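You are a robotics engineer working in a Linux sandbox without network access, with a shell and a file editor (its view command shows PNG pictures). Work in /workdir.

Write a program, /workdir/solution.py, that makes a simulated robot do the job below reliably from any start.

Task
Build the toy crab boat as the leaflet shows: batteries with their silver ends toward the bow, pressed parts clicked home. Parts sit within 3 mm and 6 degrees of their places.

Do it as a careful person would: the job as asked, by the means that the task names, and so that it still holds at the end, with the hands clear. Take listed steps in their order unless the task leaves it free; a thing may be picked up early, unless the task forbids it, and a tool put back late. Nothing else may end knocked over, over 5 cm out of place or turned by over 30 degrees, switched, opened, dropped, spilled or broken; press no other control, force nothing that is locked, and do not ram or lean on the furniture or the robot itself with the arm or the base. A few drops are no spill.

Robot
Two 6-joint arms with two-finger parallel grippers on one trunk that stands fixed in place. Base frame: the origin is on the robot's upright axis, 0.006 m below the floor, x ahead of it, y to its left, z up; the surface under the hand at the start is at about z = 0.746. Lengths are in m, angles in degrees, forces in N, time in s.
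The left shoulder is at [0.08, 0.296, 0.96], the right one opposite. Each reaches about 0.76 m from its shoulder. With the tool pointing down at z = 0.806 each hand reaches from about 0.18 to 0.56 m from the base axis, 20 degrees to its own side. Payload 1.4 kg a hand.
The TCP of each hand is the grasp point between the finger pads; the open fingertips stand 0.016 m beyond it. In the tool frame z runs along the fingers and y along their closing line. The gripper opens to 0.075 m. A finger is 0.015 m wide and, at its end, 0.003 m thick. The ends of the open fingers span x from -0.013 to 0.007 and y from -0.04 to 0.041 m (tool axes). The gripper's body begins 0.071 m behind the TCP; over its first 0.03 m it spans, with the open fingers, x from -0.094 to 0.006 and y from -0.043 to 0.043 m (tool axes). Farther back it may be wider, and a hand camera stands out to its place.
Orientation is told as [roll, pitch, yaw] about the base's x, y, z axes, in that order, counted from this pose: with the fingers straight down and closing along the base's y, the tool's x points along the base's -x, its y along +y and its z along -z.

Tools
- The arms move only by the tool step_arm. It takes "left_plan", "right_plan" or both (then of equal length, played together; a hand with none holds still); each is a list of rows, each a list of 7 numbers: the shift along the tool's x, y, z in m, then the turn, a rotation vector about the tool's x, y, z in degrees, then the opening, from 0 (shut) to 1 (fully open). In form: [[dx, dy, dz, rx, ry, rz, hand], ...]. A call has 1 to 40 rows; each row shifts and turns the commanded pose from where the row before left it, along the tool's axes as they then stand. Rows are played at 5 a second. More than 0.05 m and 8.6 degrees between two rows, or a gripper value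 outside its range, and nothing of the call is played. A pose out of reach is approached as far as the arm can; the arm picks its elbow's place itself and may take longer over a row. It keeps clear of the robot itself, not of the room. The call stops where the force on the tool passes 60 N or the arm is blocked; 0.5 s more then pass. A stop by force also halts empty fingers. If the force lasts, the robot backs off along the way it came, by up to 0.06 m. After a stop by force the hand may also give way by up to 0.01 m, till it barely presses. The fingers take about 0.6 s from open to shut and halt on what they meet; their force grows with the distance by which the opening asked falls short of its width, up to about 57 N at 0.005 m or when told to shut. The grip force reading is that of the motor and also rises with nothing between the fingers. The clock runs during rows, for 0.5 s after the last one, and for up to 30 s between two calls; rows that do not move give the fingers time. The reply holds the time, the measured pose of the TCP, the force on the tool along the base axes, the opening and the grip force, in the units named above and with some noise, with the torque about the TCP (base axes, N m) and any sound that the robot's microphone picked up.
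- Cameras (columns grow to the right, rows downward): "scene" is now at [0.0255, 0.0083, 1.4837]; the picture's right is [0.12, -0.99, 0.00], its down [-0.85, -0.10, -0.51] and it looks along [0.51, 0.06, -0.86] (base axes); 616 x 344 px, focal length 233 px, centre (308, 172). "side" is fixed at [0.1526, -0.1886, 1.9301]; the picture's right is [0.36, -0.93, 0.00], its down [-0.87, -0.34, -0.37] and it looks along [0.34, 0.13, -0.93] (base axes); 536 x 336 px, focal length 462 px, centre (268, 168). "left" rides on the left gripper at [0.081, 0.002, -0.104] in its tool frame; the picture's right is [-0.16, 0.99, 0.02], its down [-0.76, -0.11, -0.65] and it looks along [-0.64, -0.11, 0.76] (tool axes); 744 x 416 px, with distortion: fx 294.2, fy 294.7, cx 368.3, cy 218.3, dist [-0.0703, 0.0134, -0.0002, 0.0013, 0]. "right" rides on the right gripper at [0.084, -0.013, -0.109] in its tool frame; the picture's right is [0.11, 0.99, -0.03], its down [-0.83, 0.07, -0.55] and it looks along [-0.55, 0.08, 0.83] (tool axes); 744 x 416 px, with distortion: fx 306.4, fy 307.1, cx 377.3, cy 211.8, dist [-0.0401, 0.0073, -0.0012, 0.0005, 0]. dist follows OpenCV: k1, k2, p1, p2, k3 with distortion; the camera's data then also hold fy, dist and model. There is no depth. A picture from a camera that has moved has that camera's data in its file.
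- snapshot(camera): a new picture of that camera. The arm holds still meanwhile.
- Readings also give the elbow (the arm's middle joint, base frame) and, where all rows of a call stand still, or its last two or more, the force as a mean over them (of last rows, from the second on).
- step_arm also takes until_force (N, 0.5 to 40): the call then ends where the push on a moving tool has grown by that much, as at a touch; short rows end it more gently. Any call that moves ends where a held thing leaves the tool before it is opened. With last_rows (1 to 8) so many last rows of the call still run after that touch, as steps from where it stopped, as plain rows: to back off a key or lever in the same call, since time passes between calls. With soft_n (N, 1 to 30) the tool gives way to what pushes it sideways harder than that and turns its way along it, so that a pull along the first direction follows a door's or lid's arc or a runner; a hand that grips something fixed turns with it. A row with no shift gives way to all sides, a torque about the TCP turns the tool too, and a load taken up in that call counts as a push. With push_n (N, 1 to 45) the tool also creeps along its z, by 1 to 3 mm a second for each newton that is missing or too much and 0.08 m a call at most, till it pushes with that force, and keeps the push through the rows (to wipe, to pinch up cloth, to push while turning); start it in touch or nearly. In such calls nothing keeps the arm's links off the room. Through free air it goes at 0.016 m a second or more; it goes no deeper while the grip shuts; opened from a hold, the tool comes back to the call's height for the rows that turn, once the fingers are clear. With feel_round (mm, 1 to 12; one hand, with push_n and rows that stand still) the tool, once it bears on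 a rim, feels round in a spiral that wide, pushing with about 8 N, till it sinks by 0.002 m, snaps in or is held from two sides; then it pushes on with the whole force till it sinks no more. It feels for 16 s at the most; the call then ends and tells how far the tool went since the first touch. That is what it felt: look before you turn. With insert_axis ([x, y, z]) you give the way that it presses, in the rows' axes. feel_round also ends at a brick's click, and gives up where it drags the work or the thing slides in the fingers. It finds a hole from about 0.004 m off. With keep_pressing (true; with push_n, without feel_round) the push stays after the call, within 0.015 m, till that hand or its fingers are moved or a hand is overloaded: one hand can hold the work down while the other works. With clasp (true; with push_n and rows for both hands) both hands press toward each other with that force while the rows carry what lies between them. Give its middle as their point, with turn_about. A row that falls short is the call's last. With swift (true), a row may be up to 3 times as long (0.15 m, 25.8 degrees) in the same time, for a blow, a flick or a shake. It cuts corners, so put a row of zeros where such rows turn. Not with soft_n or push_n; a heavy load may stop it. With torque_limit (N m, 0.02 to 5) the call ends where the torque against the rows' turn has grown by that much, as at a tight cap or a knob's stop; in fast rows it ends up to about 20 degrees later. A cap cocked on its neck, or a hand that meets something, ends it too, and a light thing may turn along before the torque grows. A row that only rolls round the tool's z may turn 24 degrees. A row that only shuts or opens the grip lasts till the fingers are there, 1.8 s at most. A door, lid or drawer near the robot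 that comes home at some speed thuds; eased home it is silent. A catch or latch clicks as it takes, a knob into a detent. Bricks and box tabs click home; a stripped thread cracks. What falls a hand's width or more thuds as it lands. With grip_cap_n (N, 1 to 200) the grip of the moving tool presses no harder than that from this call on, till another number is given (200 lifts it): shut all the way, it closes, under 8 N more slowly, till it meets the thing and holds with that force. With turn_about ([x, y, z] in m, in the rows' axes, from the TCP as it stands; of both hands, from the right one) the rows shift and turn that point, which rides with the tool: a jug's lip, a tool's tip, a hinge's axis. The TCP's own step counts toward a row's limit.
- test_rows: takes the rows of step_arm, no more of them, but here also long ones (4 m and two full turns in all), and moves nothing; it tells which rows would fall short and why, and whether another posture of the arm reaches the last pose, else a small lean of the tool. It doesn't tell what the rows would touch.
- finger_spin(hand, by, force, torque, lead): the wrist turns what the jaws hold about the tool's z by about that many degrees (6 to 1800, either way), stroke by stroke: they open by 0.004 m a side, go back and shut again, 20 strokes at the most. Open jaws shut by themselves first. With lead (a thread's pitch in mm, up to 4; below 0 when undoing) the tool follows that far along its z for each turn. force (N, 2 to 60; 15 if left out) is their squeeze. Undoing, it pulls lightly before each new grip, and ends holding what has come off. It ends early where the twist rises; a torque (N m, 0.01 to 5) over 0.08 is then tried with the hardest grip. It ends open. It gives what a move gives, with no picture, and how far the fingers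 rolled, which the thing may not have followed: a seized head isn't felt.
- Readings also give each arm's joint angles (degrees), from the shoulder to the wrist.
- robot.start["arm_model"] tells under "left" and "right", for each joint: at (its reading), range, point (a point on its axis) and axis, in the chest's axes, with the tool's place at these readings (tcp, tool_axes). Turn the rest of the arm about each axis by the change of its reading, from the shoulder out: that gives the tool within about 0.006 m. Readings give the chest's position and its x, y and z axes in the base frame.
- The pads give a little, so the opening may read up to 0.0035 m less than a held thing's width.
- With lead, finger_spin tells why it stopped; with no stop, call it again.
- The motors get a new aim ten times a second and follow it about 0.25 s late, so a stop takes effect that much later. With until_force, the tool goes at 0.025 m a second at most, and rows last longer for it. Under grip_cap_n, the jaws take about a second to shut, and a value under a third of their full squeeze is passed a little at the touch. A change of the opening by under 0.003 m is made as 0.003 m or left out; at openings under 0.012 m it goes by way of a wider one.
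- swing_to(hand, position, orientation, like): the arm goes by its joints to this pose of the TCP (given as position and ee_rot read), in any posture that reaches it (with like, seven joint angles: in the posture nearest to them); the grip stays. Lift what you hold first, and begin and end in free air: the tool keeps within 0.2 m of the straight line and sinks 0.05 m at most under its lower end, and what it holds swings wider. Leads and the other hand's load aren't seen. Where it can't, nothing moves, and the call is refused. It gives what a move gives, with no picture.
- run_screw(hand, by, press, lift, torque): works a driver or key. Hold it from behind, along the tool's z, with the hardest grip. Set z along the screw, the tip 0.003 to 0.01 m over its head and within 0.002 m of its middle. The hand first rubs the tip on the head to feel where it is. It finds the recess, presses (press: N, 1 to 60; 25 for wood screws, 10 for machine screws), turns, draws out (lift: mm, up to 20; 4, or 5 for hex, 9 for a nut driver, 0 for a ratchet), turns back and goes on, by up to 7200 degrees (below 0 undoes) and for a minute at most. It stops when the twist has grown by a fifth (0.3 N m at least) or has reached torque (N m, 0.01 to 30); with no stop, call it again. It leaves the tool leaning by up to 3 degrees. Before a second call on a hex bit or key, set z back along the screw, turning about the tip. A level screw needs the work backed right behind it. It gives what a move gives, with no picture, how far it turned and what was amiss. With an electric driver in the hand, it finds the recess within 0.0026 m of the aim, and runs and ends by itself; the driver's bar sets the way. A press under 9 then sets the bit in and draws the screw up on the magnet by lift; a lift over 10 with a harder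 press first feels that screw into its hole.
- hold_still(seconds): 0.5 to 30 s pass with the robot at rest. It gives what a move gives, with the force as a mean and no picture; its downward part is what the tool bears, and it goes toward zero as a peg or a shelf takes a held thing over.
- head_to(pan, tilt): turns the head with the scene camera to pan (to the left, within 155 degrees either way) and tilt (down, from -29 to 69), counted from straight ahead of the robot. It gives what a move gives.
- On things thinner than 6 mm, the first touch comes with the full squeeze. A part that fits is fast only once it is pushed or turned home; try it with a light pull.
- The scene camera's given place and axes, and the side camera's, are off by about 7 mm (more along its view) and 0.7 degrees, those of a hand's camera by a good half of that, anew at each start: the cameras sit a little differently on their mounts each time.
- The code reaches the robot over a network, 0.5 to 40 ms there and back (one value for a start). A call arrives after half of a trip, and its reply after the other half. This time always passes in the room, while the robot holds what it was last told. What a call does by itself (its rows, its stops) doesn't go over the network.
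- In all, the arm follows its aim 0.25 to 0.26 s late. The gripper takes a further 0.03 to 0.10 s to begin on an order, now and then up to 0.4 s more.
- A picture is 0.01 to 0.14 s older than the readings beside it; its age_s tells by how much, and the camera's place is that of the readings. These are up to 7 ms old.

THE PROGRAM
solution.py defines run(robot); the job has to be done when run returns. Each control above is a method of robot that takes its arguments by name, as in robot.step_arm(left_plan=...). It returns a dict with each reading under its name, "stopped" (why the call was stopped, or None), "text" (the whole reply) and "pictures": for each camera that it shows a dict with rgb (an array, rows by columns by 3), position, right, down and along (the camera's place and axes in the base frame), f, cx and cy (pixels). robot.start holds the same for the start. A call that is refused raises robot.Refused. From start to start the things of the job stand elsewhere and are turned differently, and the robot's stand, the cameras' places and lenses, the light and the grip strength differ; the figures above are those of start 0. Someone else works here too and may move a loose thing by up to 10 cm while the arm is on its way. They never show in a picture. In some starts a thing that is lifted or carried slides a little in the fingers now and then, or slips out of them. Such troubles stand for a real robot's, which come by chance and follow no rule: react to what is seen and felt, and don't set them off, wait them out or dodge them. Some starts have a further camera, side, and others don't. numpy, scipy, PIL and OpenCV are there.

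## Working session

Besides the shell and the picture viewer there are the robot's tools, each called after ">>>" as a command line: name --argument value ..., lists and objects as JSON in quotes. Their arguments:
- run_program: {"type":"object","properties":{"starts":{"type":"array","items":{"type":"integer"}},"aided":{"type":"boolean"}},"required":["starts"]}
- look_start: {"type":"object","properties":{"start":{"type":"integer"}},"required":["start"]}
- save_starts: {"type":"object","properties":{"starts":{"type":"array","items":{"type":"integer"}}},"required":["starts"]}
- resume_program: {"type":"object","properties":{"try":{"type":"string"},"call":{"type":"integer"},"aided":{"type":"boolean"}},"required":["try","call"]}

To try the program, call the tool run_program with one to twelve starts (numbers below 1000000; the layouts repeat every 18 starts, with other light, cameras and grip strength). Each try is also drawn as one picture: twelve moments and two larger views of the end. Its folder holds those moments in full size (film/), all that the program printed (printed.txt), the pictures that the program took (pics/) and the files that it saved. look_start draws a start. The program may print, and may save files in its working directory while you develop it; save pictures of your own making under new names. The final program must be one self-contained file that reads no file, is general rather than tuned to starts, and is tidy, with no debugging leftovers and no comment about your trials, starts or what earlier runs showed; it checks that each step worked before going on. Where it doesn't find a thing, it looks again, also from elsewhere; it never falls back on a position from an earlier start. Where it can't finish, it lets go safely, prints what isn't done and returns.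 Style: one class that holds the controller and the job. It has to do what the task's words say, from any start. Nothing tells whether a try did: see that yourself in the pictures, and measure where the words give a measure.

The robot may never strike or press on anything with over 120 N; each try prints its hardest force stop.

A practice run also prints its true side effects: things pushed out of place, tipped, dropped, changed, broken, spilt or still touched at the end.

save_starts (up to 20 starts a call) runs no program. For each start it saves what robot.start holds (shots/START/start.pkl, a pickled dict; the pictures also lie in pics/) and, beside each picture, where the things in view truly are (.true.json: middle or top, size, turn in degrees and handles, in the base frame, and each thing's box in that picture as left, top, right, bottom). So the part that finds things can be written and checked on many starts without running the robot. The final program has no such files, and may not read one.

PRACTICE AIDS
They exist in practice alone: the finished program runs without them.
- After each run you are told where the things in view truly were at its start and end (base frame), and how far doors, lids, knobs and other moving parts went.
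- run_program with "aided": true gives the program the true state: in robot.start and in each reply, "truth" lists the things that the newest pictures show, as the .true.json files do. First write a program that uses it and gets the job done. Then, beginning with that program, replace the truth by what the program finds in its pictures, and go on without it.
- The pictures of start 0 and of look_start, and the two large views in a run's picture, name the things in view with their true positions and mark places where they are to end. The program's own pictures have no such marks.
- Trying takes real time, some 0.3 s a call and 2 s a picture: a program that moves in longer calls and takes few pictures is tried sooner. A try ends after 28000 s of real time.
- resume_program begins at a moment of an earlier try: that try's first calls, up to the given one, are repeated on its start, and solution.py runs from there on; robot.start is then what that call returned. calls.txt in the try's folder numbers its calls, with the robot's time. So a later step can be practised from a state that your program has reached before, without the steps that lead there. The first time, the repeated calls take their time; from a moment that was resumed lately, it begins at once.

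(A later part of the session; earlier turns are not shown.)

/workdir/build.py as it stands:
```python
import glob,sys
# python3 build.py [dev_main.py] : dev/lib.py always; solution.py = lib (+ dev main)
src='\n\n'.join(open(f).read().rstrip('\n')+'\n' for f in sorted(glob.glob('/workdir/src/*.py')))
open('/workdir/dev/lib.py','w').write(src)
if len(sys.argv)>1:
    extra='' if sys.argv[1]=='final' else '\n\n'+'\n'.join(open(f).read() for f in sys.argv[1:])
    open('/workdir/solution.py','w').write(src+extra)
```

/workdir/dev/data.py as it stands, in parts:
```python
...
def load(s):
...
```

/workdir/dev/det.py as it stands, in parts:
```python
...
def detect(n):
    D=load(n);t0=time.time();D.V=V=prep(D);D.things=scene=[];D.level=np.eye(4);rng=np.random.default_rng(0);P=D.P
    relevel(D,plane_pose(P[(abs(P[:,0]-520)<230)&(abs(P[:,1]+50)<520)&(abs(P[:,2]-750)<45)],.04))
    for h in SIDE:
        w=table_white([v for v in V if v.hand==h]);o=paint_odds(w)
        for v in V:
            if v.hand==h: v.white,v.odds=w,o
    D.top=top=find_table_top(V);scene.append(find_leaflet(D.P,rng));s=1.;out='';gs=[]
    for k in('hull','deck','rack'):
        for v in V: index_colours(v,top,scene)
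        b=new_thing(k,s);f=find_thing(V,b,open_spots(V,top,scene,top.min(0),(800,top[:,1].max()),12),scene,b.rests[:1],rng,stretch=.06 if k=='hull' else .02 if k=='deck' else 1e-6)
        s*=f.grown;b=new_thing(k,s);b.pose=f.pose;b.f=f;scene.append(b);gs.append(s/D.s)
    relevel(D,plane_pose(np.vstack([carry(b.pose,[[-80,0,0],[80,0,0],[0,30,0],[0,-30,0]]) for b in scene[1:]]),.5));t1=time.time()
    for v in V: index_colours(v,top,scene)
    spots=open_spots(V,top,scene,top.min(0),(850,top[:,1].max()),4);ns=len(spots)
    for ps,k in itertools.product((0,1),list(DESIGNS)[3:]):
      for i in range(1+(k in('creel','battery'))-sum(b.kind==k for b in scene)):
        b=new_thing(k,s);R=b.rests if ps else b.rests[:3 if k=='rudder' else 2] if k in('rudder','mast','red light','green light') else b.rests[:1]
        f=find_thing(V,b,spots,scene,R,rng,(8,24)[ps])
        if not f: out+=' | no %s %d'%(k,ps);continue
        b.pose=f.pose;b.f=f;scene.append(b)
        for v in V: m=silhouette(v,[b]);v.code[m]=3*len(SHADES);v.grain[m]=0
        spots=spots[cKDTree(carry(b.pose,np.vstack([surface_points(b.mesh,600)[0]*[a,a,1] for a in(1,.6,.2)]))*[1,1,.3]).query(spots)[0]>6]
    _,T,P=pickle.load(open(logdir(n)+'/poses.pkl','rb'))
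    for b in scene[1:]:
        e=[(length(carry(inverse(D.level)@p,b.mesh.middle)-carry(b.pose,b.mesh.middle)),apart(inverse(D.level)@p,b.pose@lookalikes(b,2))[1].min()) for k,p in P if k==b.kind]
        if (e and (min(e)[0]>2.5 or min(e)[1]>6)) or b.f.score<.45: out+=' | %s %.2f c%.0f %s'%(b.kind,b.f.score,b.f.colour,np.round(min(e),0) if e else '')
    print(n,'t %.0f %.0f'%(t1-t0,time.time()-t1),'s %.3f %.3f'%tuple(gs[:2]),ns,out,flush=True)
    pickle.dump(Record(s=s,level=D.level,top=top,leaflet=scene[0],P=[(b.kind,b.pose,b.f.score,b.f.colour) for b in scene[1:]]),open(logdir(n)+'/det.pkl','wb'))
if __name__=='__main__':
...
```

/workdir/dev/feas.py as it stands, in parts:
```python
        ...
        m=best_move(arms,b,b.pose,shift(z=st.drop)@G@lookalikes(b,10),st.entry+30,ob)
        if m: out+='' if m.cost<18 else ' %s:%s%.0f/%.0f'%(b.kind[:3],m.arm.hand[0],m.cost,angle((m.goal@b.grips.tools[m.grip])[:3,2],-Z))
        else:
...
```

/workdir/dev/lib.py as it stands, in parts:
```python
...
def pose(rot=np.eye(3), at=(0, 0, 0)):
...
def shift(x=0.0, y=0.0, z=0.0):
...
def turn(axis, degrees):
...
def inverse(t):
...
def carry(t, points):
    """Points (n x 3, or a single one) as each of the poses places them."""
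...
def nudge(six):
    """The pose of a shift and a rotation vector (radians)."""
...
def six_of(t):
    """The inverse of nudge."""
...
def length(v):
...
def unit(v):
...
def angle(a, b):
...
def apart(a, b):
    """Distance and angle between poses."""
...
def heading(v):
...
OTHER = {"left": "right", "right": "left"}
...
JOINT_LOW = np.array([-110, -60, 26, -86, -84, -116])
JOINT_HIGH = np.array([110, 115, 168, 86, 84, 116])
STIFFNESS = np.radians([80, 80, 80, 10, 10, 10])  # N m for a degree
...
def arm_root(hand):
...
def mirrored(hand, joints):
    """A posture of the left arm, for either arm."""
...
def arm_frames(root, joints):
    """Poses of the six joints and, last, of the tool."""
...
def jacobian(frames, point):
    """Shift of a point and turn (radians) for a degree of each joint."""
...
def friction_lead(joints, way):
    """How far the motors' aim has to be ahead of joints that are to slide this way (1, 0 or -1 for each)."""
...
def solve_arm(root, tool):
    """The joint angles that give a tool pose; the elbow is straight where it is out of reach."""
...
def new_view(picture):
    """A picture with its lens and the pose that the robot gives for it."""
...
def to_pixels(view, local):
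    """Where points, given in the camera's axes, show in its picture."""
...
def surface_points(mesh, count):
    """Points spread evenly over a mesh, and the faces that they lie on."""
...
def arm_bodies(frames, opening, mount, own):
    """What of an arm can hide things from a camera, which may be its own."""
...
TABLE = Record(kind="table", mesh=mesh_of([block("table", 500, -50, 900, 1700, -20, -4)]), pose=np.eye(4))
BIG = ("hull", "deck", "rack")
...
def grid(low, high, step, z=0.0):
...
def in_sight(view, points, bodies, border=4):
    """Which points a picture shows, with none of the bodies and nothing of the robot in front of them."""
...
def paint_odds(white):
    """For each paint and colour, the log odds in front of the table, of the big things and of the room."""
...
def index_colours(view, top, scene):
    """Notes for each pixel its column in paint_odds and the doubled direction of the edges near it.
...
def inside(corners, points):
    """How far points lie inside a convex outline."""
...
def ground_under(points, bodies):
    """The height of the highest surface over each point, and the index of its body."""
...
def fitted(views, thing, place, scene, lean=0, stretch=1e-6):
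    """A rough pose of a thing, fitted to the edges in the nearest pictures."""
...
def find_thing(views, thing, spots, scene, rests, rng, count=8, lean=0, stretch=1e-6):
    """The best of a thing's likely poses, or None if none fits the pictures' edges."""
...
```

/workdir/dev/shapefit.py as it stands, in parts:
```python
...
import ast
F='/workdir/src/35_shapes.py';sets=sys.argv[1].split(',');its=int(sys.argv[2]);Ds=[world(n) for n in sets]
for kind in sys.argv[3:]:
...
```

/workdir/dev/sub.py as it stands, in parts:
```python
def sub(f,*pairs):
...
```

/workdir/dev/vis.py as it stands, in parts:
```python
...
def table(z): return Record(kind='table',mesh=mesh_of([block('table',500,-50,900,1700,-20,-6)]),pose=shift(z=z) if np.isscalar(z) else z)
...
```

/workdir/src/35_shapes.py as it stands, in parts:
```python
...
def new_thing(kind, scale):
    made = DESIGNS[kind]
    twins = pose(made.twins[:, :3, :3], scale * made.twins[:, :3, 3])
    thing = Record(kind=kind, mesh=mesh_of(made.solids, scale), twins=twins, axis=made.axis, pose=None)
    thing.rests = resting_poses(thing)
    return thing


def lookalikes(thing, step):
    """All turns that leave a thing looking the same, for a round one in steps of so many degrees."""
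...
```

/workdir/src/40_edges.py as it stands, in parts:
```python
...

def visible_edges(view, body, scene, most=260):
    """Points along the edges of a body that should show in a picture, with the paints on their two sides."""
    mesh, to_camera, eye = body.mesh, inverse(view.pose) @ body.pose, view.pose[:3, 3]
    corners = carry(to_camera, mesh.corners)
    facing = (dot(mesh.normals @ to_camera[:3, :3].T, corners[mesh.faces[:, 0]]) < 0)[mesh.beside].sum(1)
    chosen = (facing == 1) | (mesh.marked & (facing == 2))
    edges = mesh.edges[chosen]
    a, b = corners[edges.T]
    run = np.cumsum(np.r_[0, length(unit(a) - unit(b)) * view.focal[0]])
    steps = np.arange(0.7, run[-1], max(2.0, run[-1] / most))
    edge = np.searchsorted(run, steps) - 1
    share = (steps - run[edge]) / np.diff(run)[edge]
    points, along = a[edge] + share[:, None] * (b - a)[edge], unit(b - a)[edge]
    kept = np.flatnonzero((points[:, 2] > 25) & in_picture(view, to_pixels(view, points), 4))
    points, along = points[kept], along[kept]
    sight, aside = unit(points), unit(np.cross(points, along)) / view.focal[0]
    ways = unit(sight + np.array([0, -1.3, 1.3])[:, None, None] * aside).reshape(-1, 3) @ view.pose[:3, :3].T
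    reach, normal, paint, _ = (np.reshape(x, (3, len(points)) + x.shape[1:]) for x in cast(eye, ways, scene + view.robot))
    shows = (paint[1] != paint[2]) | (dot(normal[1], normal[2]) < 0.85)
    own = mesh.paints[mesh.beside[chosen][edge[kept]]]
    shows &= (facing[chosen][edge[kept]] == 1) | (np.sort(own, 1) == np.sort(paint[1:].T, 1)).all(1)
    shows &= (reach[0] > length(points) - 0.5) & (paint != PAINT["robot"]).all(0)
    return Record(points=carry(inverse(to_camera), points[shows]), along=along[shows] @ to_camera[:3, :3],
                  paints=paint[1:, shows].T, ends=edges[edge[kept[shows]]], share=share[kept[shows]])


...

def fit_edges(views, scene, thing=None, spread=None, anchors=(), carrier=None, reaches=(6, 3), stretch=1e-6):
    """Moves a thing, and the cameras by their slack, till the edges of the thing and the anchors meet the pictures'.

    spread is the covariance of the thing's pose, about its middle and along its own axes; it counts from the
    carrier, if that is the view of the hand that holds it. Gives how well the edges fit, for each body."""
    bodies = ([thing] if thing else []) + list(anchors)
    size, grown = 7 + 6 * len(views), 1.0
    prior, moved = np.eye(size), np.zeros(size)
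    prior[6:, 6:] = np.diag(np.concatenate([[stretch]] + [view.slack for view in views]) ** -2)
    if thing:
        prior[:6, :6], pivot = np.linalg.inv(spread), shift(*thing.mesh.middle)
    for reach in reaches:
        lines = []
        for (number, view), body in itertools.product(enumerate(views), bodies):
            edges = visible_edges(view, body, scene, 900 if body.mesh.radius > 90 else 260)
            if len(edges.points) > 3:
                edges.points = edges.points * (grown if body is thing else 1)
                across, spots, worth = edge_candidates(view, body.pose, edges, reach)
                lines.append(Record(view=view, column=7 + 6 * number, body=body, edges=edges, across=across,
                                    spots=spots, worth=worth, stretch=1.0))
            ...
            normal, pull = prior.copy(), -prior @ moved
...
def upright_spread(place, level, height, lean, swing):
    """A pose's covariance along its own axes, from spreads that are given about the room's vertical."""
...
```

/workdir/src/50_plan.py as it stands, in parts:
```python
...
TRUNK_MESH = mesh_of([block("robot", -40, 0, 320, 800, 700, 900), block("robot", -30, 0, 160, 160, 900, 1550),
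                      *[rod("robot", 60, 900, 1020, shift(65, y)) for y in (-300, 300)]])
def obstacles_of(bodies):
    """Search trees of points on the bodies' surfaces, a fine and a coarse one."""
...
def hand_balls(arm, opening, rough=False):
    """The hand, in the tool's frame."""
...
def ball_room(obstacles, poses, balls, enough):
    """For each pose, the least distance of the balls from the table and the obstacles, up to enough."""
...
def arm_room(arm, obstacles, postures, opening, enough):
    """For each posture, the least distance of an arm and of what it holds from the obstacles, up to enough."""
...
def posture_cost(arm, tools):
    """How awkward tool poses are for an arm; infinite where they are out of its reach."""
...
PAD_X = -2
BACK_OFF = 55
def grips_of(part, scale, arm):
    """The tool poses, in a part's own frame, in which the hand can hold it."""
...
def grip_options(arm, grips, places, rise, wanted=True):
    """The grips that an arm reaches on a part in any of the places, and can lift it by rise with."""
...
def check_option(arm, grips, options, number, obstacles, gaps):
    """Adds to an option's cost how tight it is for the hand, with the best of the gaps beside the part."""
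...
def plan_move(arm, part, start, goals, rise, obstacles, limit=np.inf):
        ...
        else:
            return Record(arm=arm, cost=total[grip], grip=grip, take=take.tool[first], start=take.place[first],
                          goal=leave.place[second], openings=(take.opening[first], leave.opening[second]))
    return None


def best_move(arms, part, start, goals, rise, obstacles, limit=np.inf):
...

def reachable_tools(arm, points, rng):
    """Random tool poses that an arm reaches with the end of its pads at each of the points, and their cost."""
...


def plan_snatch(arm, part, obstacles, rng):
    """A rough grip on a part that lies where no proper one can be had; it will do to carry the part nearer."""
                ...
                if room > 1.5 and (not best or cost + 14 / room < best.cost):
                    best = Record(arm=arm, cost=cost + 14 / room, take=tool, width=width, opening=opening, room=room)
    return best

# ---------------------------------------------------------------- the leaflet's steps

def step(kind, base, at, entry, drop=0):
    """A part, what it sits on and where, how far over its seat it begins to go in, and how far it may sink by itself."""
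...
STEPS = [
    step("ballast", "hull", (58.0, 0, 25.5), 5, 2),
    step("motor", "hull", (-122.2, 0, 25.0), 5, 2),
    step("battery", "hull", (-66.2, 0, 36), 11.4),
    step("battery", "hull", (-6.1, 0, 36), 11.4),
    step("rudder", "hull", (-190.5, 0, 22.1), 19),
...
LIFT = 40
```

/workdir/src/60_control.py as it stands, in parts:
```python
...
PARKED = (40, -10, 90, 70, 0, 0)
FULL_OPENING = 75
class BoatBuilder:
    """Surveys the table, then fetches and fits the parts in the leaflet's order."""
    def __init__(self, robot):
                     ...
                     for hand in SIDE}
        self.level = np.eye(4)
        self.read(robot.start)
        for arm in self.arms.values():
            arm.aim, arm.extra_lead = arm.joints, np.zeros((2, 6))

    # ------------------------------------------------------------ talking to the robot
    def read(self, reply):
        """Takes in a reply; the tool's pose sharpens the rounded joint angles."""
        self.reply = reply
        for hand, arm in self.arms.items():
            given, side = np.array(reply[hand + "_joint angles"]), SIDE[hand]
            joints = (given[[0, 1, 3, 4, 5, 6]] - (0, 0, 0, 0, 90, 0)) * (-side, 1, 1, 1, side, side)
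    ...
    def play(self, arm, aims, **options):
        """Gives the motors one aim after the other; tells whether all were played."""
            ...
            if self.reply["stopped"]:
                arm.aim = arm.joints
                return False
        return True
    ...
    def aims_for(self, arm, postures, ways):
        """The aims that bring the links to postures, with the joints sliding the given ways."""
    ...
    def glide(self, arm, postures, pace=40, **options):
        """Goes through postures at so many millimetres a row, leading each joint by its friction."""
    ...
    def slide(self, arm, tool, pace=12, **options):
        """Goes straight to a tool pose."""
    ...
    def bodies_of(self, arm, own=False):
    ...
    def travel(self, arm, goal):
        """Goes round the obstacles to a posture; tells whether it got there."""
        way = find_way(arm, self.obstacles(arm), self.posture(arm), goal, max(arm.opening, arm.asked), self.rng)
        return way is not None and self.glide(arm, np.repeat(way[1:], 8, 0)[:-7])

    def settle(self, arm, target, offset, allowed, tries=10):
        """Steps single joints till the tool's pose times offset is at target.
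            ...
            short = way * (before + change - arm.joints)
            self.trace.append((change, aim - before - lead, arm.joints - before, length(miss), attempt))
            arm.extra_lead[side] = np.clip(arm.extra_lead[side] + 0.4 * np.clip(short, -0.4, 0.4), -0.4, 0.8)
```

```bash
cd /workdir; cat > /tmp/e.py <<'EOF'
import sys;sys.path.insert(0,'/workdir/dev')
from sub import sub
sub('src/40_edges.py','scene, most=260):','scene, most=260, focus=None):',
'max(2.0, run[-1] / most))','max(2.0, run[-1] / most / 4))',
'''    points, along = points[kept], along[kept]
''','''    if focus is not None:
        kept = kept[length(carry(view.pose, points[kept]) - focus) < 75]
    kept = kept[np.linspace(0, len(kept), min(most, len(kept)), endpoint=False).astype(int)]
    points, along = points[kept], along[kept]
''',
'reaches=(6, 3), stretch=1e-6):','reaches=(6, 3), stretch=1e-6, focus=None):',
'900 if body.mesh.radius > 90 else 260)','900 if body.mesh.radius > 90 else 300, None if body is thing else focus)')
sub('src/50_plan.py','''            return Record(arm=arm, cost=total[grip], grip=grip, take=take.tool[first], start=take.place[first],
                          goal=leave.place[second], openings=(take.opening[first], leave.opening[second]))''',
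'''            return Record(arm=arm, cost=total[grip], start=take.place[first], goal=leave.place[second],
                          grip=grips.tools[grip], centre=grips.centres[grip], width=grips.widths[grip],
                          openings=(take.opening[first], leave.opening[second]))''',
'''best = Record(arm=arm, cost=cost + 14 / room, take=tool, width=width, opening=opening, room=room)''',
'''best = Record(arm=arm, cost=cost + 14 / room, start=part.pose, grip=inverse(part.pose) @ tool,
                                  centre=None, width=width, openings=(opening, opening))''',
'def reachable_tools','''def link_costs(arms, part, stops, ends, rise, obstacles):
    """For each stop in the open, about what it costs to move a part between there and one of the ends."""
    grips, costs = part.grips, np.full(len(stops), np.inf)
    for arm in arms:
        options, least = grip_options(arm, grips, ends, rise), np.full(len(grips.costs), np.inf)
        order = np.argsort(options.cost + grips.costs[options.grip])
        for number in np.r_[order[:100], order[100::len(order) // 300 + 1]]:
            if options.cost[number] + 4 < least[options.grip[number]]:
                check_option(arm, grips, options, number, obstacles, (4,))
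                least[options.grip[number]] = min(least[options.grip[number]], options.cost[number])
        for number, stop in enumerate(stops if np.isfinite(least).any() else ()):
            there = grip_options(arm, grips, stop @ lookalikes(part, 20), LIFT, np.isfinite(least))
            costs[number] = np.min(there.cost + (least + grips.costs)[there.grip], initial=costs[number])
    return costs


def free_stops(part, rests, top, obstacles, rng, count):
    """Random poses in which a part can be put down on the table, clear of everything."""
    spots = rng.uniform((250, -480, 0), (600, 480, 0), (30000, 3))
    stops = pose(at=spots) @ turn(Z, rng.uniform(0, 360, len(spots))) @ rests[rng.integers(len(rests), size=len(spots))]
    points, big = surface_points(part.mesh, 150)[0], part.kind in BIG
    stops = stops[inside(top, spots) > 60]
    for some in (points[::25], points):
        placed = carry(stops, some)
        clear = obstacles[1].query(placed * (1, 1, 0.2), distance_upper_bound=18 if big else 35)[0].min(1)
        stops = stops[np.isinf(clear) & (inside(top, placed).min(1) > (-15 if big else 35))][:8 * count]
    return stops[:count]


def reachable_tools''',
'''

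# ---------------------------------------------------------------- the leaflet''','''

def plan_view(arm, points, bodies, obstacles, others, distance, rng):
    """A posture from which an arm's camera sees the points, from another side than the other cameras, or None."""
    count, middle = 12000, points.mean(0)
    toward = unit(rng.normal(size=(count, 3)))
    toward[:, 2] = -abs(toward[:, 2])
    far = distance * rng.uniform(0.8, 2.2, count)
    facing = turn(Z, heading(toward)) @ turn(Y, angle(toward, Z)) @ turn(Z, rng.uniform(0, 360, count))
    aside = rng.uniform((-22, -28), (3, 28), (count, 2))
    cameras = pose(at=middle - far[:, None] * toward) @ facing @ turn(X, aside[:, 0]) @ turn(Y, aside[:, 1])
    tools = cameras @ inverse(arm.mount)
    cost = posture_cost(arm, tools) / 4 + 2 * far / distance + (toward[:, 2] + 0.65) ** 2 * 4 + (toward[:, 2] > -0.25) * 5
    for other in others:
        cost += 4 * (toward @ unit(middle - other)) ** 4
    order = np.argsort(cost)[:min(np.isfinite(cost).sum(), 800)]
    best = Record(cost=np.inf, posture=None)
    for some in np.array_split(order, 20):
        if not len(some) or cost[some[0]] > best.cost:
            break
        postures = solve_arm(arm.root, tools[some])
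        free = arm_room(arm, obstacles, postures, arm.asked, 30) > 24
        for number, posture in zip(some[free], postures[free]):
            view = Record(**vars(arm.lens))
            view.pose, view.robot = cameras[number], arm_bodies(arm_frames(arm.root, posture), arm.asked, arm.mount, True)
            share = in_sight(view, points, bodies, 15).mean()
            if share > 0.2 and cost[number] + 8 * (1 - share) < best.cost:
                best = Record(cost=cost[number] + 8 * (1 - share), posture=posture, arm=arm)
    return best


# ---------------------------------------------------------------- the leaflet''')
sub('dev/feas.py','b.grips.tools[m.grip]','m.grip')
sub('src/60_control.py',"arm.aim, arm.extra_lead = arm.joints, np.zeros((2, 6))","""arm.aim, arm.extra_lead = arm.joints, np.zeros((2, 6))
            arm.lens = new_view(robot.start["pictures"][arm.hand])""",
"        self.level = np.eye(4)\n","        self.level, self.clicks = np.eye(4), 0\n",
"        self.reply = reply\n","        self.reply = reply\n        self.clicks += reply[\"text\"].count(\"click\")\n",
'''                arm.aim = arm.joints
                return False''','''                self.swing(arm, np.clip(arm.joints, JOINT_LOW, JOINT_HIGH))
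                return False''',
"            self.trace.append((change, aim - before - lead, arm.joints - before, length(miss), attempt))\n","",
"return way is not None and self.glide(arm, np.repeat(way[1:], 8, 0)[:-7])","return way is not None and self.glide(arm, np.repeat(way[1:], 8, 0)[:-7], 30 if arm.held else 40)")
EOF
python3 /tmp/e.py; cat > src/62_look.py <<'EOF'
    # ------------------------------------------------------------ looking

    def look(self, arm):
        """A picture from an arm's camera, with the pose that the calibrated arm gives it."""
        view = new_view(self.robot.snapshot(camera=arm.hand)["pictures"][arm.hand])
        view.pose, view.slack = self.tool(arm) @ arm.mount, np.repeat([0.6, 0.002], 3)
        view.robot = [body for one in self.arms.values() for body in self.bodies_of(one, one is arm)]
        view.white, view.odds = arm.white, arm.odds
        return view

    def park(self, arm):
        parked = mirrored(arm.hand, PARKED)
        return abs(self.posture(arm) - parked).max() < 6 or self.travel(arm, parked)

    def others(self, *without):
        return [thing for thing in self.scene() if not any(thing is other for other in without)]

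    def look_at(self, points, part, count, distance, views=()):
        """Adds so many pictures of the points to the views, from different sides; the part hides nothing."""
        views = list(views)
        arm = min((arm for arm in self.arms.values() if not arm.held), key=lambda arm: length(points.mean(0) - arm.root[:3, 3]))
        arm.asked = 0
        self.park(self.arms[OTHER[arm.hand]])
        for _ in range(count):
            plan = plan_view(arm, points, self.others(part), self.obstacles(arm), [view.pose[:3, 3] for view in views],
                             distance, self.rng)
            if plan.posture is not None and self.travel(arm, plan.posture):
                views.append(self.look(arm))
        return views

    def search(self, part, views, middle, reach):
        """Seeks a part within reach of a point, however it may lie."""
        scene = self.others(part)
        for view in views:
            index_colours(view, self.top, scene)
        spots = grid(middle - reach, middle + reach, 12 if part.kind in BIG else 4).reshape(-1, 3)
        spots = spots[inside(self.top, spots) > 0]
        spots[:, 2] = ground_under(spots, [thing for thing in scene if thing.kind != "leaflet"])[0]
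        for rests, count, lean in ((part.rests[:2], 8, 0), (part.rests, 20, 10)):
            found = find_thing(views, part, spots, scene, rests, self.rng, count, lean)
            if found and found.score > 0.45:
                break
        return found

    def locate(self, part):
        """Looks where a part should be, and farther and farther round if it isn't there."""
        middle, ring = carry(part.pose, part.mesh.middle), turn(Z, np.arange(0, 360, 30))[:, :3, 0]
        views = self.look_at(carry(part.pose, surface_points(part.mesh, 24)[0]), part, 2, 120 + part.mesh.radius)
        found = fitted(views, part, part.pose, self.others(part), 4)
        for reach in (60, 140, 300):
            if found and found.score > 0.45:
                break
            views = self.look_at(middle + 0.6 * reach * ring, part, 1 + reach // 100, 130 + reach / 2, views)
            found = self.search(part, views, middle, reach)
        if found:
            part.pose, part.sure = found.pose, True
        return bool(found)

    def refit(self, part, views, spread, base=None, carrier=None):
        """Fits a part to new pictures, in which the thing that it sits on, if any, tells where the cameras are."""
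        focus = None if part.kind in BIG else carry(part.pose, part.mesh.middle * (1, 1, 0))
        return fit_edges(views, self.scene() + [TABLE], part, spread, [base] if base else [], carrier, (10, 5, 3), focus=focus)
EOF
cat > src/64_handle.py <<'EOF'
    # ------------------------------------------------------------ handling parts

    def set_fingers(self, arm, opening, **options):
        arm.asked = opening
        self.play(arm, [arm.aim] * 4, **options)

    def holding(self, arm):
        """Whether the hand still has its part; keeps the part's pose up to date."""
        if arm.held:
            arm.held.pose = self.tool(arm) @ arm.grasp
            if arm.opening < min(0.3 * arm.width, 2.5):
                arm.held.sure, arm.held = False, None
        return bool(arm.held)

    def let_go(self, arm, opening):
        """Opens the hand and draws it back along its fingers."""
        self.holding(arm)
        self.set_fingers(arm, min(max(opening, arm.opening + 5), FULL_OPENING))
        arm.held = None
        self.slide(arm, shift(z=2) @ self.tool(arm) @ shift(z=-BACK_OFF))

    def pick(self, part, move):
        """Takes a part as planned, after a last look at it, and lifts it."""
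        arm, part.pose = move.arm, move.start
        self.park(self.arms[OTHER[arm.hand]])
        arm.asked = move.openings[0]
        if not self.travel(arm, solve_arm(arm.root, part.pose @ move.grip @ shift(z=-BACK_OFF))):
            return False
        view = self.look(arm)
        view.slack = view.slack / 4
        fit = self.refit(part, [view], upright_spread(part.pose, 2, 0.7, 1.5, 4))
        far, turned = apart(part.pose @ move.grip, move.start @ move.grip)
        part.sure = fit.scores[0] > 0.3 and far < 6 and turned < 10
        if not part.sure:
            part.pose = move.start
            return False
        tool, pad = part.pose @ move.grip, shift(PAD_X, 0, 10)
        for back, loose in ((14, 2.5), (0, 1)):
            self.slide(arm, tool @ shift(z=-back))
            self.settle(arm, tool @ shift(z=-back) @ pad, pad, np.diag([1, 1, 1, 40, 40, 40]) / loose, 6)
        grasp = inverse(self.tool(arm)) @ part.pose
        self.set_fingers(arm, 0, grip_cap_n=40)
        if move.centre is not None:
            line, centre = grasp[:3, :3] @ move.grip[:3, 1], carry(grasp, move.centre)
            grasp = pose(at=centre * (1, 0, 1)) @ nudge([0, 0, 0, *np.cross(line, Y)]) @ pose(at=-centre) @ grasp
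        arm.held, arm.grasp, arm.width = part, grasp, move.width
        if self.holding(arm) and (move.centre is None or -4.5 < arm.opening - move.width < 2.5):
            self.slide(arm, shift(z=LIFT) @ self.tool(arm))
            if self.holding(arm):
                return True
        part.sure = False
        self.let_go(arm, move.openings[0])
        return False

    def push(self, arm, point, forces, posture=None):
        """Leans on a point that the hand touches with one force after the other, from where the joints are."""
        joints = arm.joints if posture is None else self.aims_for(arm, posture, np.zeros(6))
        levers = np.degrees(jacobian(arm_frames(arm.root, self.posture(arm)), point)[:3]) / 1000
        return self.play(arm, joints + np.array(forces) @ levers / STIFFNESS)

    def set_down(self, part, move):
        """Puts the held part on the table, to be taken again by a better grip."""
        arm, tool = move.arm, move.goal @ inverse(move.arm.grasp)
        if self.travel(arm, solve_arm(arm.root, shift(z=LIFT) @ tool)) and self.holding(arm):
            self.slide(arm, shift(z=5) @ tool)
            self.settle(arm, shift(z=5) @ move.goal, arm.grasp, np.diag([.2, .2, .4, 50, 50, 10]), 4)
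            self.slide(arm, shift(z=-2) @ tool, 4)
            self.push(arm, move.goal[:3, 3], [0 * Z] * 2)
            self.let_go(arm, min(move.width + 16, FULL_OPENING))
        part.sure = False

    def line_up(self, arm, part, base, goal, height, spread):
        """Looks with both cameras, then brings the held part over its seat; gives the seat as this arm reckons it."""
        views = [self.look(arm), self.look(self.arms[OTHER[arm.hand]])]
        self.holding(arm)
        reckoned = views[0].pose
        fit = self.refit(part, views, spread, base, views[0])
        arm.grasp = arm.mount @ inverse(views[0].pose) @ part.pose
        goals = goal @ lookalikes(part, 1)
        return reckoned @ inverse(views[0].pose) @ goals[apart(goals, part.pose)[1].argmin()], fit

    def shoulder_arc(self, arm, point, rise):
        """The turn of the shoulder that raises a point by so much: its degrees and its pose."""
        frames = arm_frames(arm.root, self.posture(arm))
        degrees = rise / jacobian(frames, point)[2, 1]
        return degrees, frames[1] @ turn(Y, degrees) @ inverse(frames[1])

    def hover(self, arm, part, mouth, loose):
        """Settles the held part where the shoulder alone will take it down into its seat's mouth."""
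        over = self.shoulder_arc(arm, mouth[:3, 3], 5)[1] @ mouth
        drift = (over - mouth)[:2, 3] / 5
        swing = max(part.mesh.radius * (part.kind != "mast"), 15) / 0.5
        allowed = np.diag([1 / 0.4, 1 / 0.4, 1 / 2.5, max(swing / 3, 30), max(swing / 3, 30), swing]) / loose
        allowed[:2, 2] = -drift * allowed[0, 0]
        return self.settle(arm, over, arm.grasp, allowed)

    def height_over(self, arm, seat):
        return (self.tool(arm) @ arm.grasp - seat)[2, 3]

    def insert(self, arm, part, step, seat):
        """Lowers the held part from over its seat; tells whether it went in."""
        entry, point = step.entry * self.scale, seat[:3, 3]
        shoulder = np.eye(6)[1]
        lead = friction_lead(arm.joints, shoulder)[1]
        down = self.shoulder_arc(arm, point, entry - 2.5 - self.height_over(arm, seat))[0]
        start = arm.aim * (1 - shoulder) + arm.joints * shoulder
        self.play(arm, start + np.outer(lead + down * np.array([0, .25, .5, .75, 1, 1]), shoulder))
        tool = self.tool(arm)
        sunk = solve_arm(arm.root, shift(z=step.drop - self.height_over(arm, seat)) @ tool)
        circle = turn(Z, np.arange(0, 720, 60))[:, :3, 0]
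        for sway in (0, 2, 3.5):
            self.push(arm, point, np.vstack([np.outer([0, .3, .6, 1], -5 * Z), (sway * circle - 4 * Z)[:12 * bool(sway)], [-5 * Z] * 2]), sunk)
            if self.height_over(arm, seat) < step.drop + 1.2:
                break
        return self.height_over(arm, seat) < entry - 2

    def press_home(self, arm, point):
        """Presses harder and harder, till something clicks."""
        before, joints, last = self.clicks, self.posture(arm), 5
        for force in (10, 16, 23, 31, 40):
            if self.clicks == before:
                self.push(arm, point, np.outer([*np.linspace(last, force, 4), force], -Z), joints)
                last = force
        self.push(arm, point, np.outer(np.linspace(last, 2, 5), -Z), joints)
        return self.clicks > before

    def seat(self, part, step, move):
        """Takes the held part to its seat, with the other hand's camera watching, and puts it in."""
        arm, watcher, base = move.arm, self.arms[OTHER[move.arm.hand]], self.named(step.base)
        entry, goal = step.entry * self.scale, shift(z=-step.drop) @ move.goal
        tool = move.goal @ move.grip
        if not (self.travel(arm, solve_arm(arm.root, shift(z=entry + 25) @ tool)) and self.holding(arm)):
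            return
        self.slide(arm, shift(z=entry + 12) @ goal @ inverse(arm.grasp))
        self.holding(arm)
        worker = [body for place in (shift(z=entry) @ tool, tool, tool @ shift(z=-BACK_OFF)) for body in
                  arm_bodies(arm_frames(arm.root, solve_arm(arm.root, place)), arm.opening, arm.mount, False)]
        points = surface_points(part.mesh, 40)[0]
        points = carry(shift(z=[0, entry + 5]) @ goal, points[points[:, 2] < 40]).reshape(-1, 3)
        watcher.asked = 0
        plan = plan_view(watcher, points, self.others(part) + worker[:len(worker) // 3], obstacles_of(self.scene() + worker + [self.trunk]),
                         [(tool @ arm.mount)[:3, 3]], 130 + 80 * (part.kind in BIG), self.rng)
        if plan.posture is not None:
            self.travel(watcher, plan.posture)
        spread = upright_spread(part.pose, 2, 2, 4, 4)
        for attempt in range(3):
            for loose in (2, 1):
                seat, fit = self.line_up(arm, part, base, goal, entry, spread)
                self.hover(arm, part, shift(z=entry - 0.5) @ seat, loose)
                spread = upright_spread(part.pose, 0.7, 0.7, 2, 2)
            before = self.clicks
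            if self.insert(arm, part, step, seat):
                part.clicked = self.clicks > before or self.press_home(arm, carry(self.tool(arm), (PAD_X, 0, 8)))
                break
            self.slide(arm, shift(z=8) @ self.tool(arm))
        self.push(arm, seat[:3, 3], [-Z] * 2)
        self.let_go(arm, move.openings[1])
        part.pose = goal @ inverse(seat) @ part.pose
        fit = self.refit(part, [self.look(arm), self.look(watcher)], upright_spread(part.pose, 2, 3, 5, 5), base)
        part.sure = fit.scores[0] > 0.35
EOF
cat > src/66_job.py <<'EOF'
    # ------------------------------------------------------------ the job

    def named(self, kind):
        return next(thing for thing in self.things if thing.kind == kind)

    def goal_of(self, step):
        return self.named(step.base).pose @ pose(at=self.scale * step.at)

    def misfit(self, part, step):
        """How a part lies off its seat: the shift of its middle along the boat's axes, and the turn."""
        poses = inverse(self.goal_of(step)) @ part.pose @ lookalikes(part, 1)
        turns = apart(poses, np.eye(4))[1]
        return carry(poses[turns.argmin()], part.mesh.middle) - part.mesh.middle, turns.min()

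    def plan_stop(self, part, goals, rise, obstacles, limit=np.inf):
        """A move to a free place on the table from which the part can go on to its seat, if it costs less than limit."""
        arms, starts = list(self.arms.values()), part.pose @ lookalikes(part, 10)
        lying = angle(starts[:, None, 2, :3], part.rests[:, 2, :3]).min(0).argmin()
        stops = free_stops(part, part.rests[sorted({0, lying})], self.top, obstacles, self.rng, 200)
        onward = np.minimum(link_costs(arms, part, stops, goals, rise, obstacles), 100 + length(stops[:, :2, 3] - (380, 0)) / 20)
        total, best = onward + link_costs(arms, part, stops, starts, LIFT, obstacles), None
        for number in np.argsort(total)[:8]:
            if total[number] < limit:
                first = best_move(arms, part, part.pose, stops[number] @ lookalikes(part, 10), LIFT, obstacles)
                second = first and best_move(arms, part, first.goal, goals, rise, obstacles)
                if first and first.cost + (second.cost if second else max(onward[number], 100)) < limit:
                    best, limit = first, first.cost + (second.cost if second else max(onward[number], 100))
        return best

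    def plan_fetch(self, part, goals, rise, obstacles):
        """A move by a rough grip to a free place on the table."""
        moves = [plan_snatch(arm, part, obstacles, self.rng) for arm in self.arms.values()]
        move = min(filter(None, moves), key=lambda move: move.cost, default=None)
        if move:
            middle = carry(part.pose, part.mesh.middle)
            rest = shift(-middle[0], -middle[1], -carry(part.pose, part.mesh.corners)[:, 2].min()) @ part.pose
            stops = free_stops(part, rest[None], self.top, obstacles, self.rng, 1500)
            tools = np.array([stops, shift(z=LIFT) @ stops]) @ move.grip
            cost = posture_cost(move.arm, tools).max(0) + posture_cost(move.arm, tools[0] @ shift(z=-BACK_OFF))
            balls = hand_balls(move.arm, move.width + 16, True)
            cost[ball_room(obstacles, shift(z=6) @ tools[0], balls, 6) < 4] = np.inf
            kept = np.flatnonzero(np.isfinite(cost))[:150]
            onward = link_costs(list(self.arms.values()), part, stops[kept], goals, rise, obstacles)
            if len(kept):
                move.goal = stops[kept][(cost[kept] / 3 + np.minimum(onward, 40 + length(stops[kept, :2, 3] - (380, 0)) / 20)).argmin()]
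                return move
        return None

    def fit_part(self, step):
        """Does one step of the leaflet; whatever goes wrong, it looks and goes on from what it sees."""
        part = next(thing for thing in self.things if thing.kind == step.kind and not thing.fitted)
        part.grips = grips_of(part, self.scale, self.arms["left"])
        for _ in range(10):
            if not part.sure and not self.locate(part):
                continue
            off, turned = self.misfit(part, step)
            if length(off) < 2.2 and turned < 4.5:
                part.fitted = True
                return True
            goals, rise = shift(z=step.drop) @ self.goal_of(step) @ lookalikes(part, 10), step.entry + 25
            obstacles = obstacles_of(self.others(part) + [self.trunk])
            direct = best_move(self.arms.values(), part, part.pose, goals, rise, obstacles)
            detour = None
            if not direct or direct.cost > 18:
                detour = self.plan_stop(part, goals, rise, obstacles, 1.15 * direct.cost if direct else np.inf)
            move = detour or direct or self.plan_fetch(part, goals, rise, obstacles)
            if not move:
                return False
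            if self.pick(part, move):
                self.seat(part, step, move) if move is direct else self.set_down(part, move)
        return False
EOF
python3 - <<'EOF'
import sys;sys.path.insert(0,'/workdir/dev')
from sub import sub
sub('src/35_shapes.py','axis=made.axis, pose=None)','axis=made.axis, pose=None,\n                   sure=True, fitted=False, clicked=False)')
sub('build.py',"src='\\n\\n'.join(open(f).read().rstrip('\\n')+'\\n' for f in sorted(glob.glob('/workdir/src/*.py')))","src='\\n\\n'.join(open(f).read().rstrip('\\n')+'\\n' for f in sorted(glob.glob('/workdir/src/*.py'))).replace('\\n\\n\\n    # ---','\\n\\n    # ---')")
EOF
cat > dev/m_base.py <<'EOF'
import pickle,time,os,glob,sys,functools,copy
np.set_printoptions(precision=1,suppress=True,linewidth=200);cv2.setNumThreads(1)
START=int(os.getcwd().split('start')[-1].split('_')[0]);T0=time.time();OUT=open('log.txt','w');DEV=Record(n=0,b=None,k=0,depth=0,pics=0,truth={})
def P(*x): print('%4d %4.0f %4.0f'%(DEV.n,DEV.b.reply['t'] if DEV.b else 0,time.time()-T0)+' '*DEV.depth,*x,file=OUT,flush=True)
class Spy:
    def __init__(s,r): s.r=r;s.start=r.start;s.Refused=r.Refused
    def __getattr__(s,k):
        def f(**kw):
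            try: r=getattr(s.r,k)(**kw)
            except s.r.Refused as e: DEV.n+=1;P('REFUSED',k,e);raise
            DEV.n+=1
            if k=='snapshot':
                DEV.pics+=1;DEV.truth=r.get('truth') or []
            else:
                for l in r['text'].split('\n'):
                    if l and not l.startswith(('t:','left_','right_','chest','head pan')) and 'joints allow' not in l: P('!',l[:200])
            return r
        return f
def crop(v,at,size,n,lines):
    a=np.array(at)-v.pose[:3,3];d=length(a);a=a/d;r=unit(np.cross(a,Z));W=pose(np.stack([r,np.cross(a,r),a],1),v.pose[:3,3]);f=n*d/size
    y,x=np.mgrid[:n,:n];uv=to_pixels(v,carry(inverse(v.pose)@W,np.stack([(x-n/2)/f,(y-n/2)/f,1+0*x],-1))).astype(np.float32)
    im=(255*(cv2.remap(v.rgb,uv,None,cv2.INTER_CUBIC)/255)**.8).astype(np.uint8)
    for l in lines:
        if l.view is v:
            p=carry(inverse(W)@l.body.pose,l.edges.points)
            for q in p[:,:2]/p[:,2:]*f+n/2:
                if abs(q).max()<3000: cv2.circle(im,(int(q[0]*16),int(q[1]*16)),10,(0,255,255) if l.body is lines[0].body else (255,0,255),-1,cv2.LINE_AA,4)
    return im
def where(p): return '%s up%s hd%.0f'%(p.pose[:3,3],p.pose[2,:3],heading(p.pose[:3,0])) if p.pose is not None else None
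def mv(m): return m and '%s c%.0f w%.0f op%s tilt %.0f>%.0f to%s'%(m.arm.hand,m.cost,m.width,np.array(m.openings),angle((m.start@m.grip)[:3,2],-Z),angle((m.goal@m.grip)[:3,2],-Z),m.goal[:3,3])
def hook(name,before=None,after=None):
    if not hasattr(BoatBuilder,name): return
    f=getattr(BoatBuilder,name)
    def g(s,*a,**k):
        c=before and before(s,*a,**k);DEV.depth+=1;r=f(s,*a,**k);DEV.depth-=1
        if after: after(s,r,c,*a,**k)
        return r
    setattr(BoatBuilder,name,g)
def save(s,*a):
    d={k:v for k,v in vars(s).items() if k not in('robot','reply','views')};keep=[(a,a.odds) for a in s.arms.values()]
    for a,_ in keep: a.odds=None
    pickle.dump(d,open('ck%d.pkl'%DEV.n,'wb'))
    for a,o in keep: a.odds=o
def slim(v): return Record(**{k:x for k,x in vars(v).items() if k not in('odds','code','grain')})
def refit0(s,part,views,spread,base=None,carrier=None,**k):
    pickle.dump(Record(scale=s.scale,things=[(t.kind,t.pose,t is part,t is base) for t in s.scene() if t.kind!='leaflet'],views=[slim(v) for v in views],spread=spread,carrier=carrier is not None),open('fit%d.pkl'%DEV.n,'wb'));return part.pose,[v.pose for v in views]
def refit1(s,r,c,part,views,spread,base=None,carrier=None,**k):
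    m=carry(part.pose,part.mesh.middle*(1,1,.3));P('refit',part.kind,'sc',(100*np.array(r.scores)).astype(int),r.counts,'moved',m-carry(c[0],part.mesh.middle*(1,1,.3)),'%.1f'%apart(c[0],part.pose)[1],'cams',*[carry(v.pose@inverse(p),m)-m for v,p in zip(views,c[1])] if base else '')
    cv2.imwrite('fit%d.jpg'%DEV.n,np.hstack([crop(v,m,min(2*part.mesh.radius+40,110 if part.kind!='deck' else 400),330,r.lines) for v in views])[...,::-1])
hook('refit',refit0,refit1)
hook('fit_part',lambda s,st:(save(s),P('=====',st.kind)),lambda s,r,c,st:P('=====',st.kind,r))
hook('pick',lambda s,p,m:(save(s),P('pick',p.kind,where(p),mv(m))),lambda s,r,c,p,m:P('picked',r,'op %.1f'%m.arm.opening,m.arm.squeeze))
hook('settle',lambda s,*a,**k:DEV.n,lambda s,r,c,*a,**k:(r>1.4 or DEV.n-c>5) and P('settle',DEV.n-c,'%.1f'%r))
hook('travel',None,lambda s,r,c,a,g:r or P('NO WAY',a.hand,s.posture(a),g))
hook('locate',None,lambda s,r,c,p:P('locate',r,where(p)))
hook('search',None,lambda s,r,c,p,v,m,re:P('search',re,len(v),r and '%.2f'%r.score))
hook('misfit',None,lambda s,r,c,p,st:length(r[0])<30 and P('misfit',r[0],'%.1f'%r[1]))
hook('insert',lambda s,a,p,st,seat:(setattr(DEV,'seat',seat),P('insert q',s.posture(a))),lambda s,r,c,*a:P('inserted',r))
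hook('push',None,lambda s,r,c,a,pt,f,*x:a.held and hasattr(DEV,'seat') and length(DEV.seat[:3,3]-pt)<100 and P('push',np.array(f)[-1][2],len(f),six_of(inverse(DEV.seat)@s.tool(a)@a.grasp)*[1,1,1,57,57,57],a.force))
def quick(b):
    d=glob.glob(f'/workdir/runs/01[234]_start{START}')[0];D=pickle.load(open(d+'/cal.pkl','rb'));R=pickle.load(open(d+'/det.pkl','rb'));I=inverse(R.level)
    b.level,b.scale,b.top,b.things,b.trunk=R.level,R.s,R.top,[R.leaflet],Record(mesh=TRUNK_MESH,pose=I)
    for (h,a),f in zip(b.arms.items(),D.faults):
        a.root,a.faults,a.mount=I@arm_root(h)@nudge(f[4]),f,D.mount[h]@nudge(f[3]);b.swing(a,mirrored(h,PARKED));a.asked=0;a.white=R.white[h];a.odds=paint_odds(a.white)
    for k,p,*_ in R.P: t=new_thing(k,R.s);t.pose=p;b.things.append(t)
def begin(robot,resume=None):
    b=DEV.b=BoatBuilder(Spy(robot))
    if robot.start['t']>0:
        d,DEV.n=open('/workdir/dev/resume').read().split();DEV.n=int(DEV.n);vars(b).update(pickle.load(open(f'/workdir/runs/{d}/ck{DEV.n}.pkl','rb')))
        for a in b.arms.values(): a.odds=paint_odds(a.white)
    else: quick(b)
    return b
EOF
cat > dev/m_q.py <<'EOF'
def run(robot):
    b=begin(robot);done=[t.kind for t in b.things[1:] if t.fitted]
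    for st in STEPS[:NSTEP]:
        if st.kind in done: done.remove(st.kind);continue
        if not b.fit_part(st): break
NSTEP=2
EOF
sed -i "s/pickle.dump(Record(s=s,/pickle.dump(Record(white={v.hand:v.white for v in V},s=s,/" dev/det.py; python3 build.py dev/m_base.py dev/m_q.py; cd dev;  (python3 det.py 2 7 0 1 3 4 5 6 8 & python3 det.py 9 14 10 11 12 13 15 16 17; wait)
```

```text
2 t 18 30 s 0.998 0.999 5079 
9 t 19 31 s 1.000 1.004 6187 Traceback (most recent call last):
  File "/workdir/dev/det.py", line 40, in <module>
    for n in sys.argv[1:]: detect(n)
                           ~~~~~~^^^
  File "/workdir/dev/det.py", line 37, in detect
    pickle.dump(Record(white={v.hand:v.white for v in V},s=s,level=D.level,top=top,leaflet=scene[0],P=[(b.kind,b.pose,b.f.score,b.f.colour) for b in scene[1:]]),open(logdir(n)+'/det.pkl','wb'))
                                                                                                                                ^^^^^^^^^^
AttributeError: 'types.SimpleNamespace' object has no attribute 'colour'
Traceback (most recent call last):
  File "/workdir/dev/det.py", line 40, in <module>
    for n in sys.argv[1:]: detect(n)
                           ~~~~~~^^^
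  File "/workdir/dev/det.py", line 37, in detect
    pickle.dump(Record(white={v.hand:v.white for v in V},s=s,level=D.level,top=top,leaflet=scene[0],P=[(b.kind,b.pose,b.f.score,b.f.colour) for b in scene[1:]]),open(logdir(n)+'/det.pkl','wb'))
                                                                                                                                ^^^^^^^^^^
AttributeError: 'types.SimpleNamespace' object has no attribute 'colour'
```

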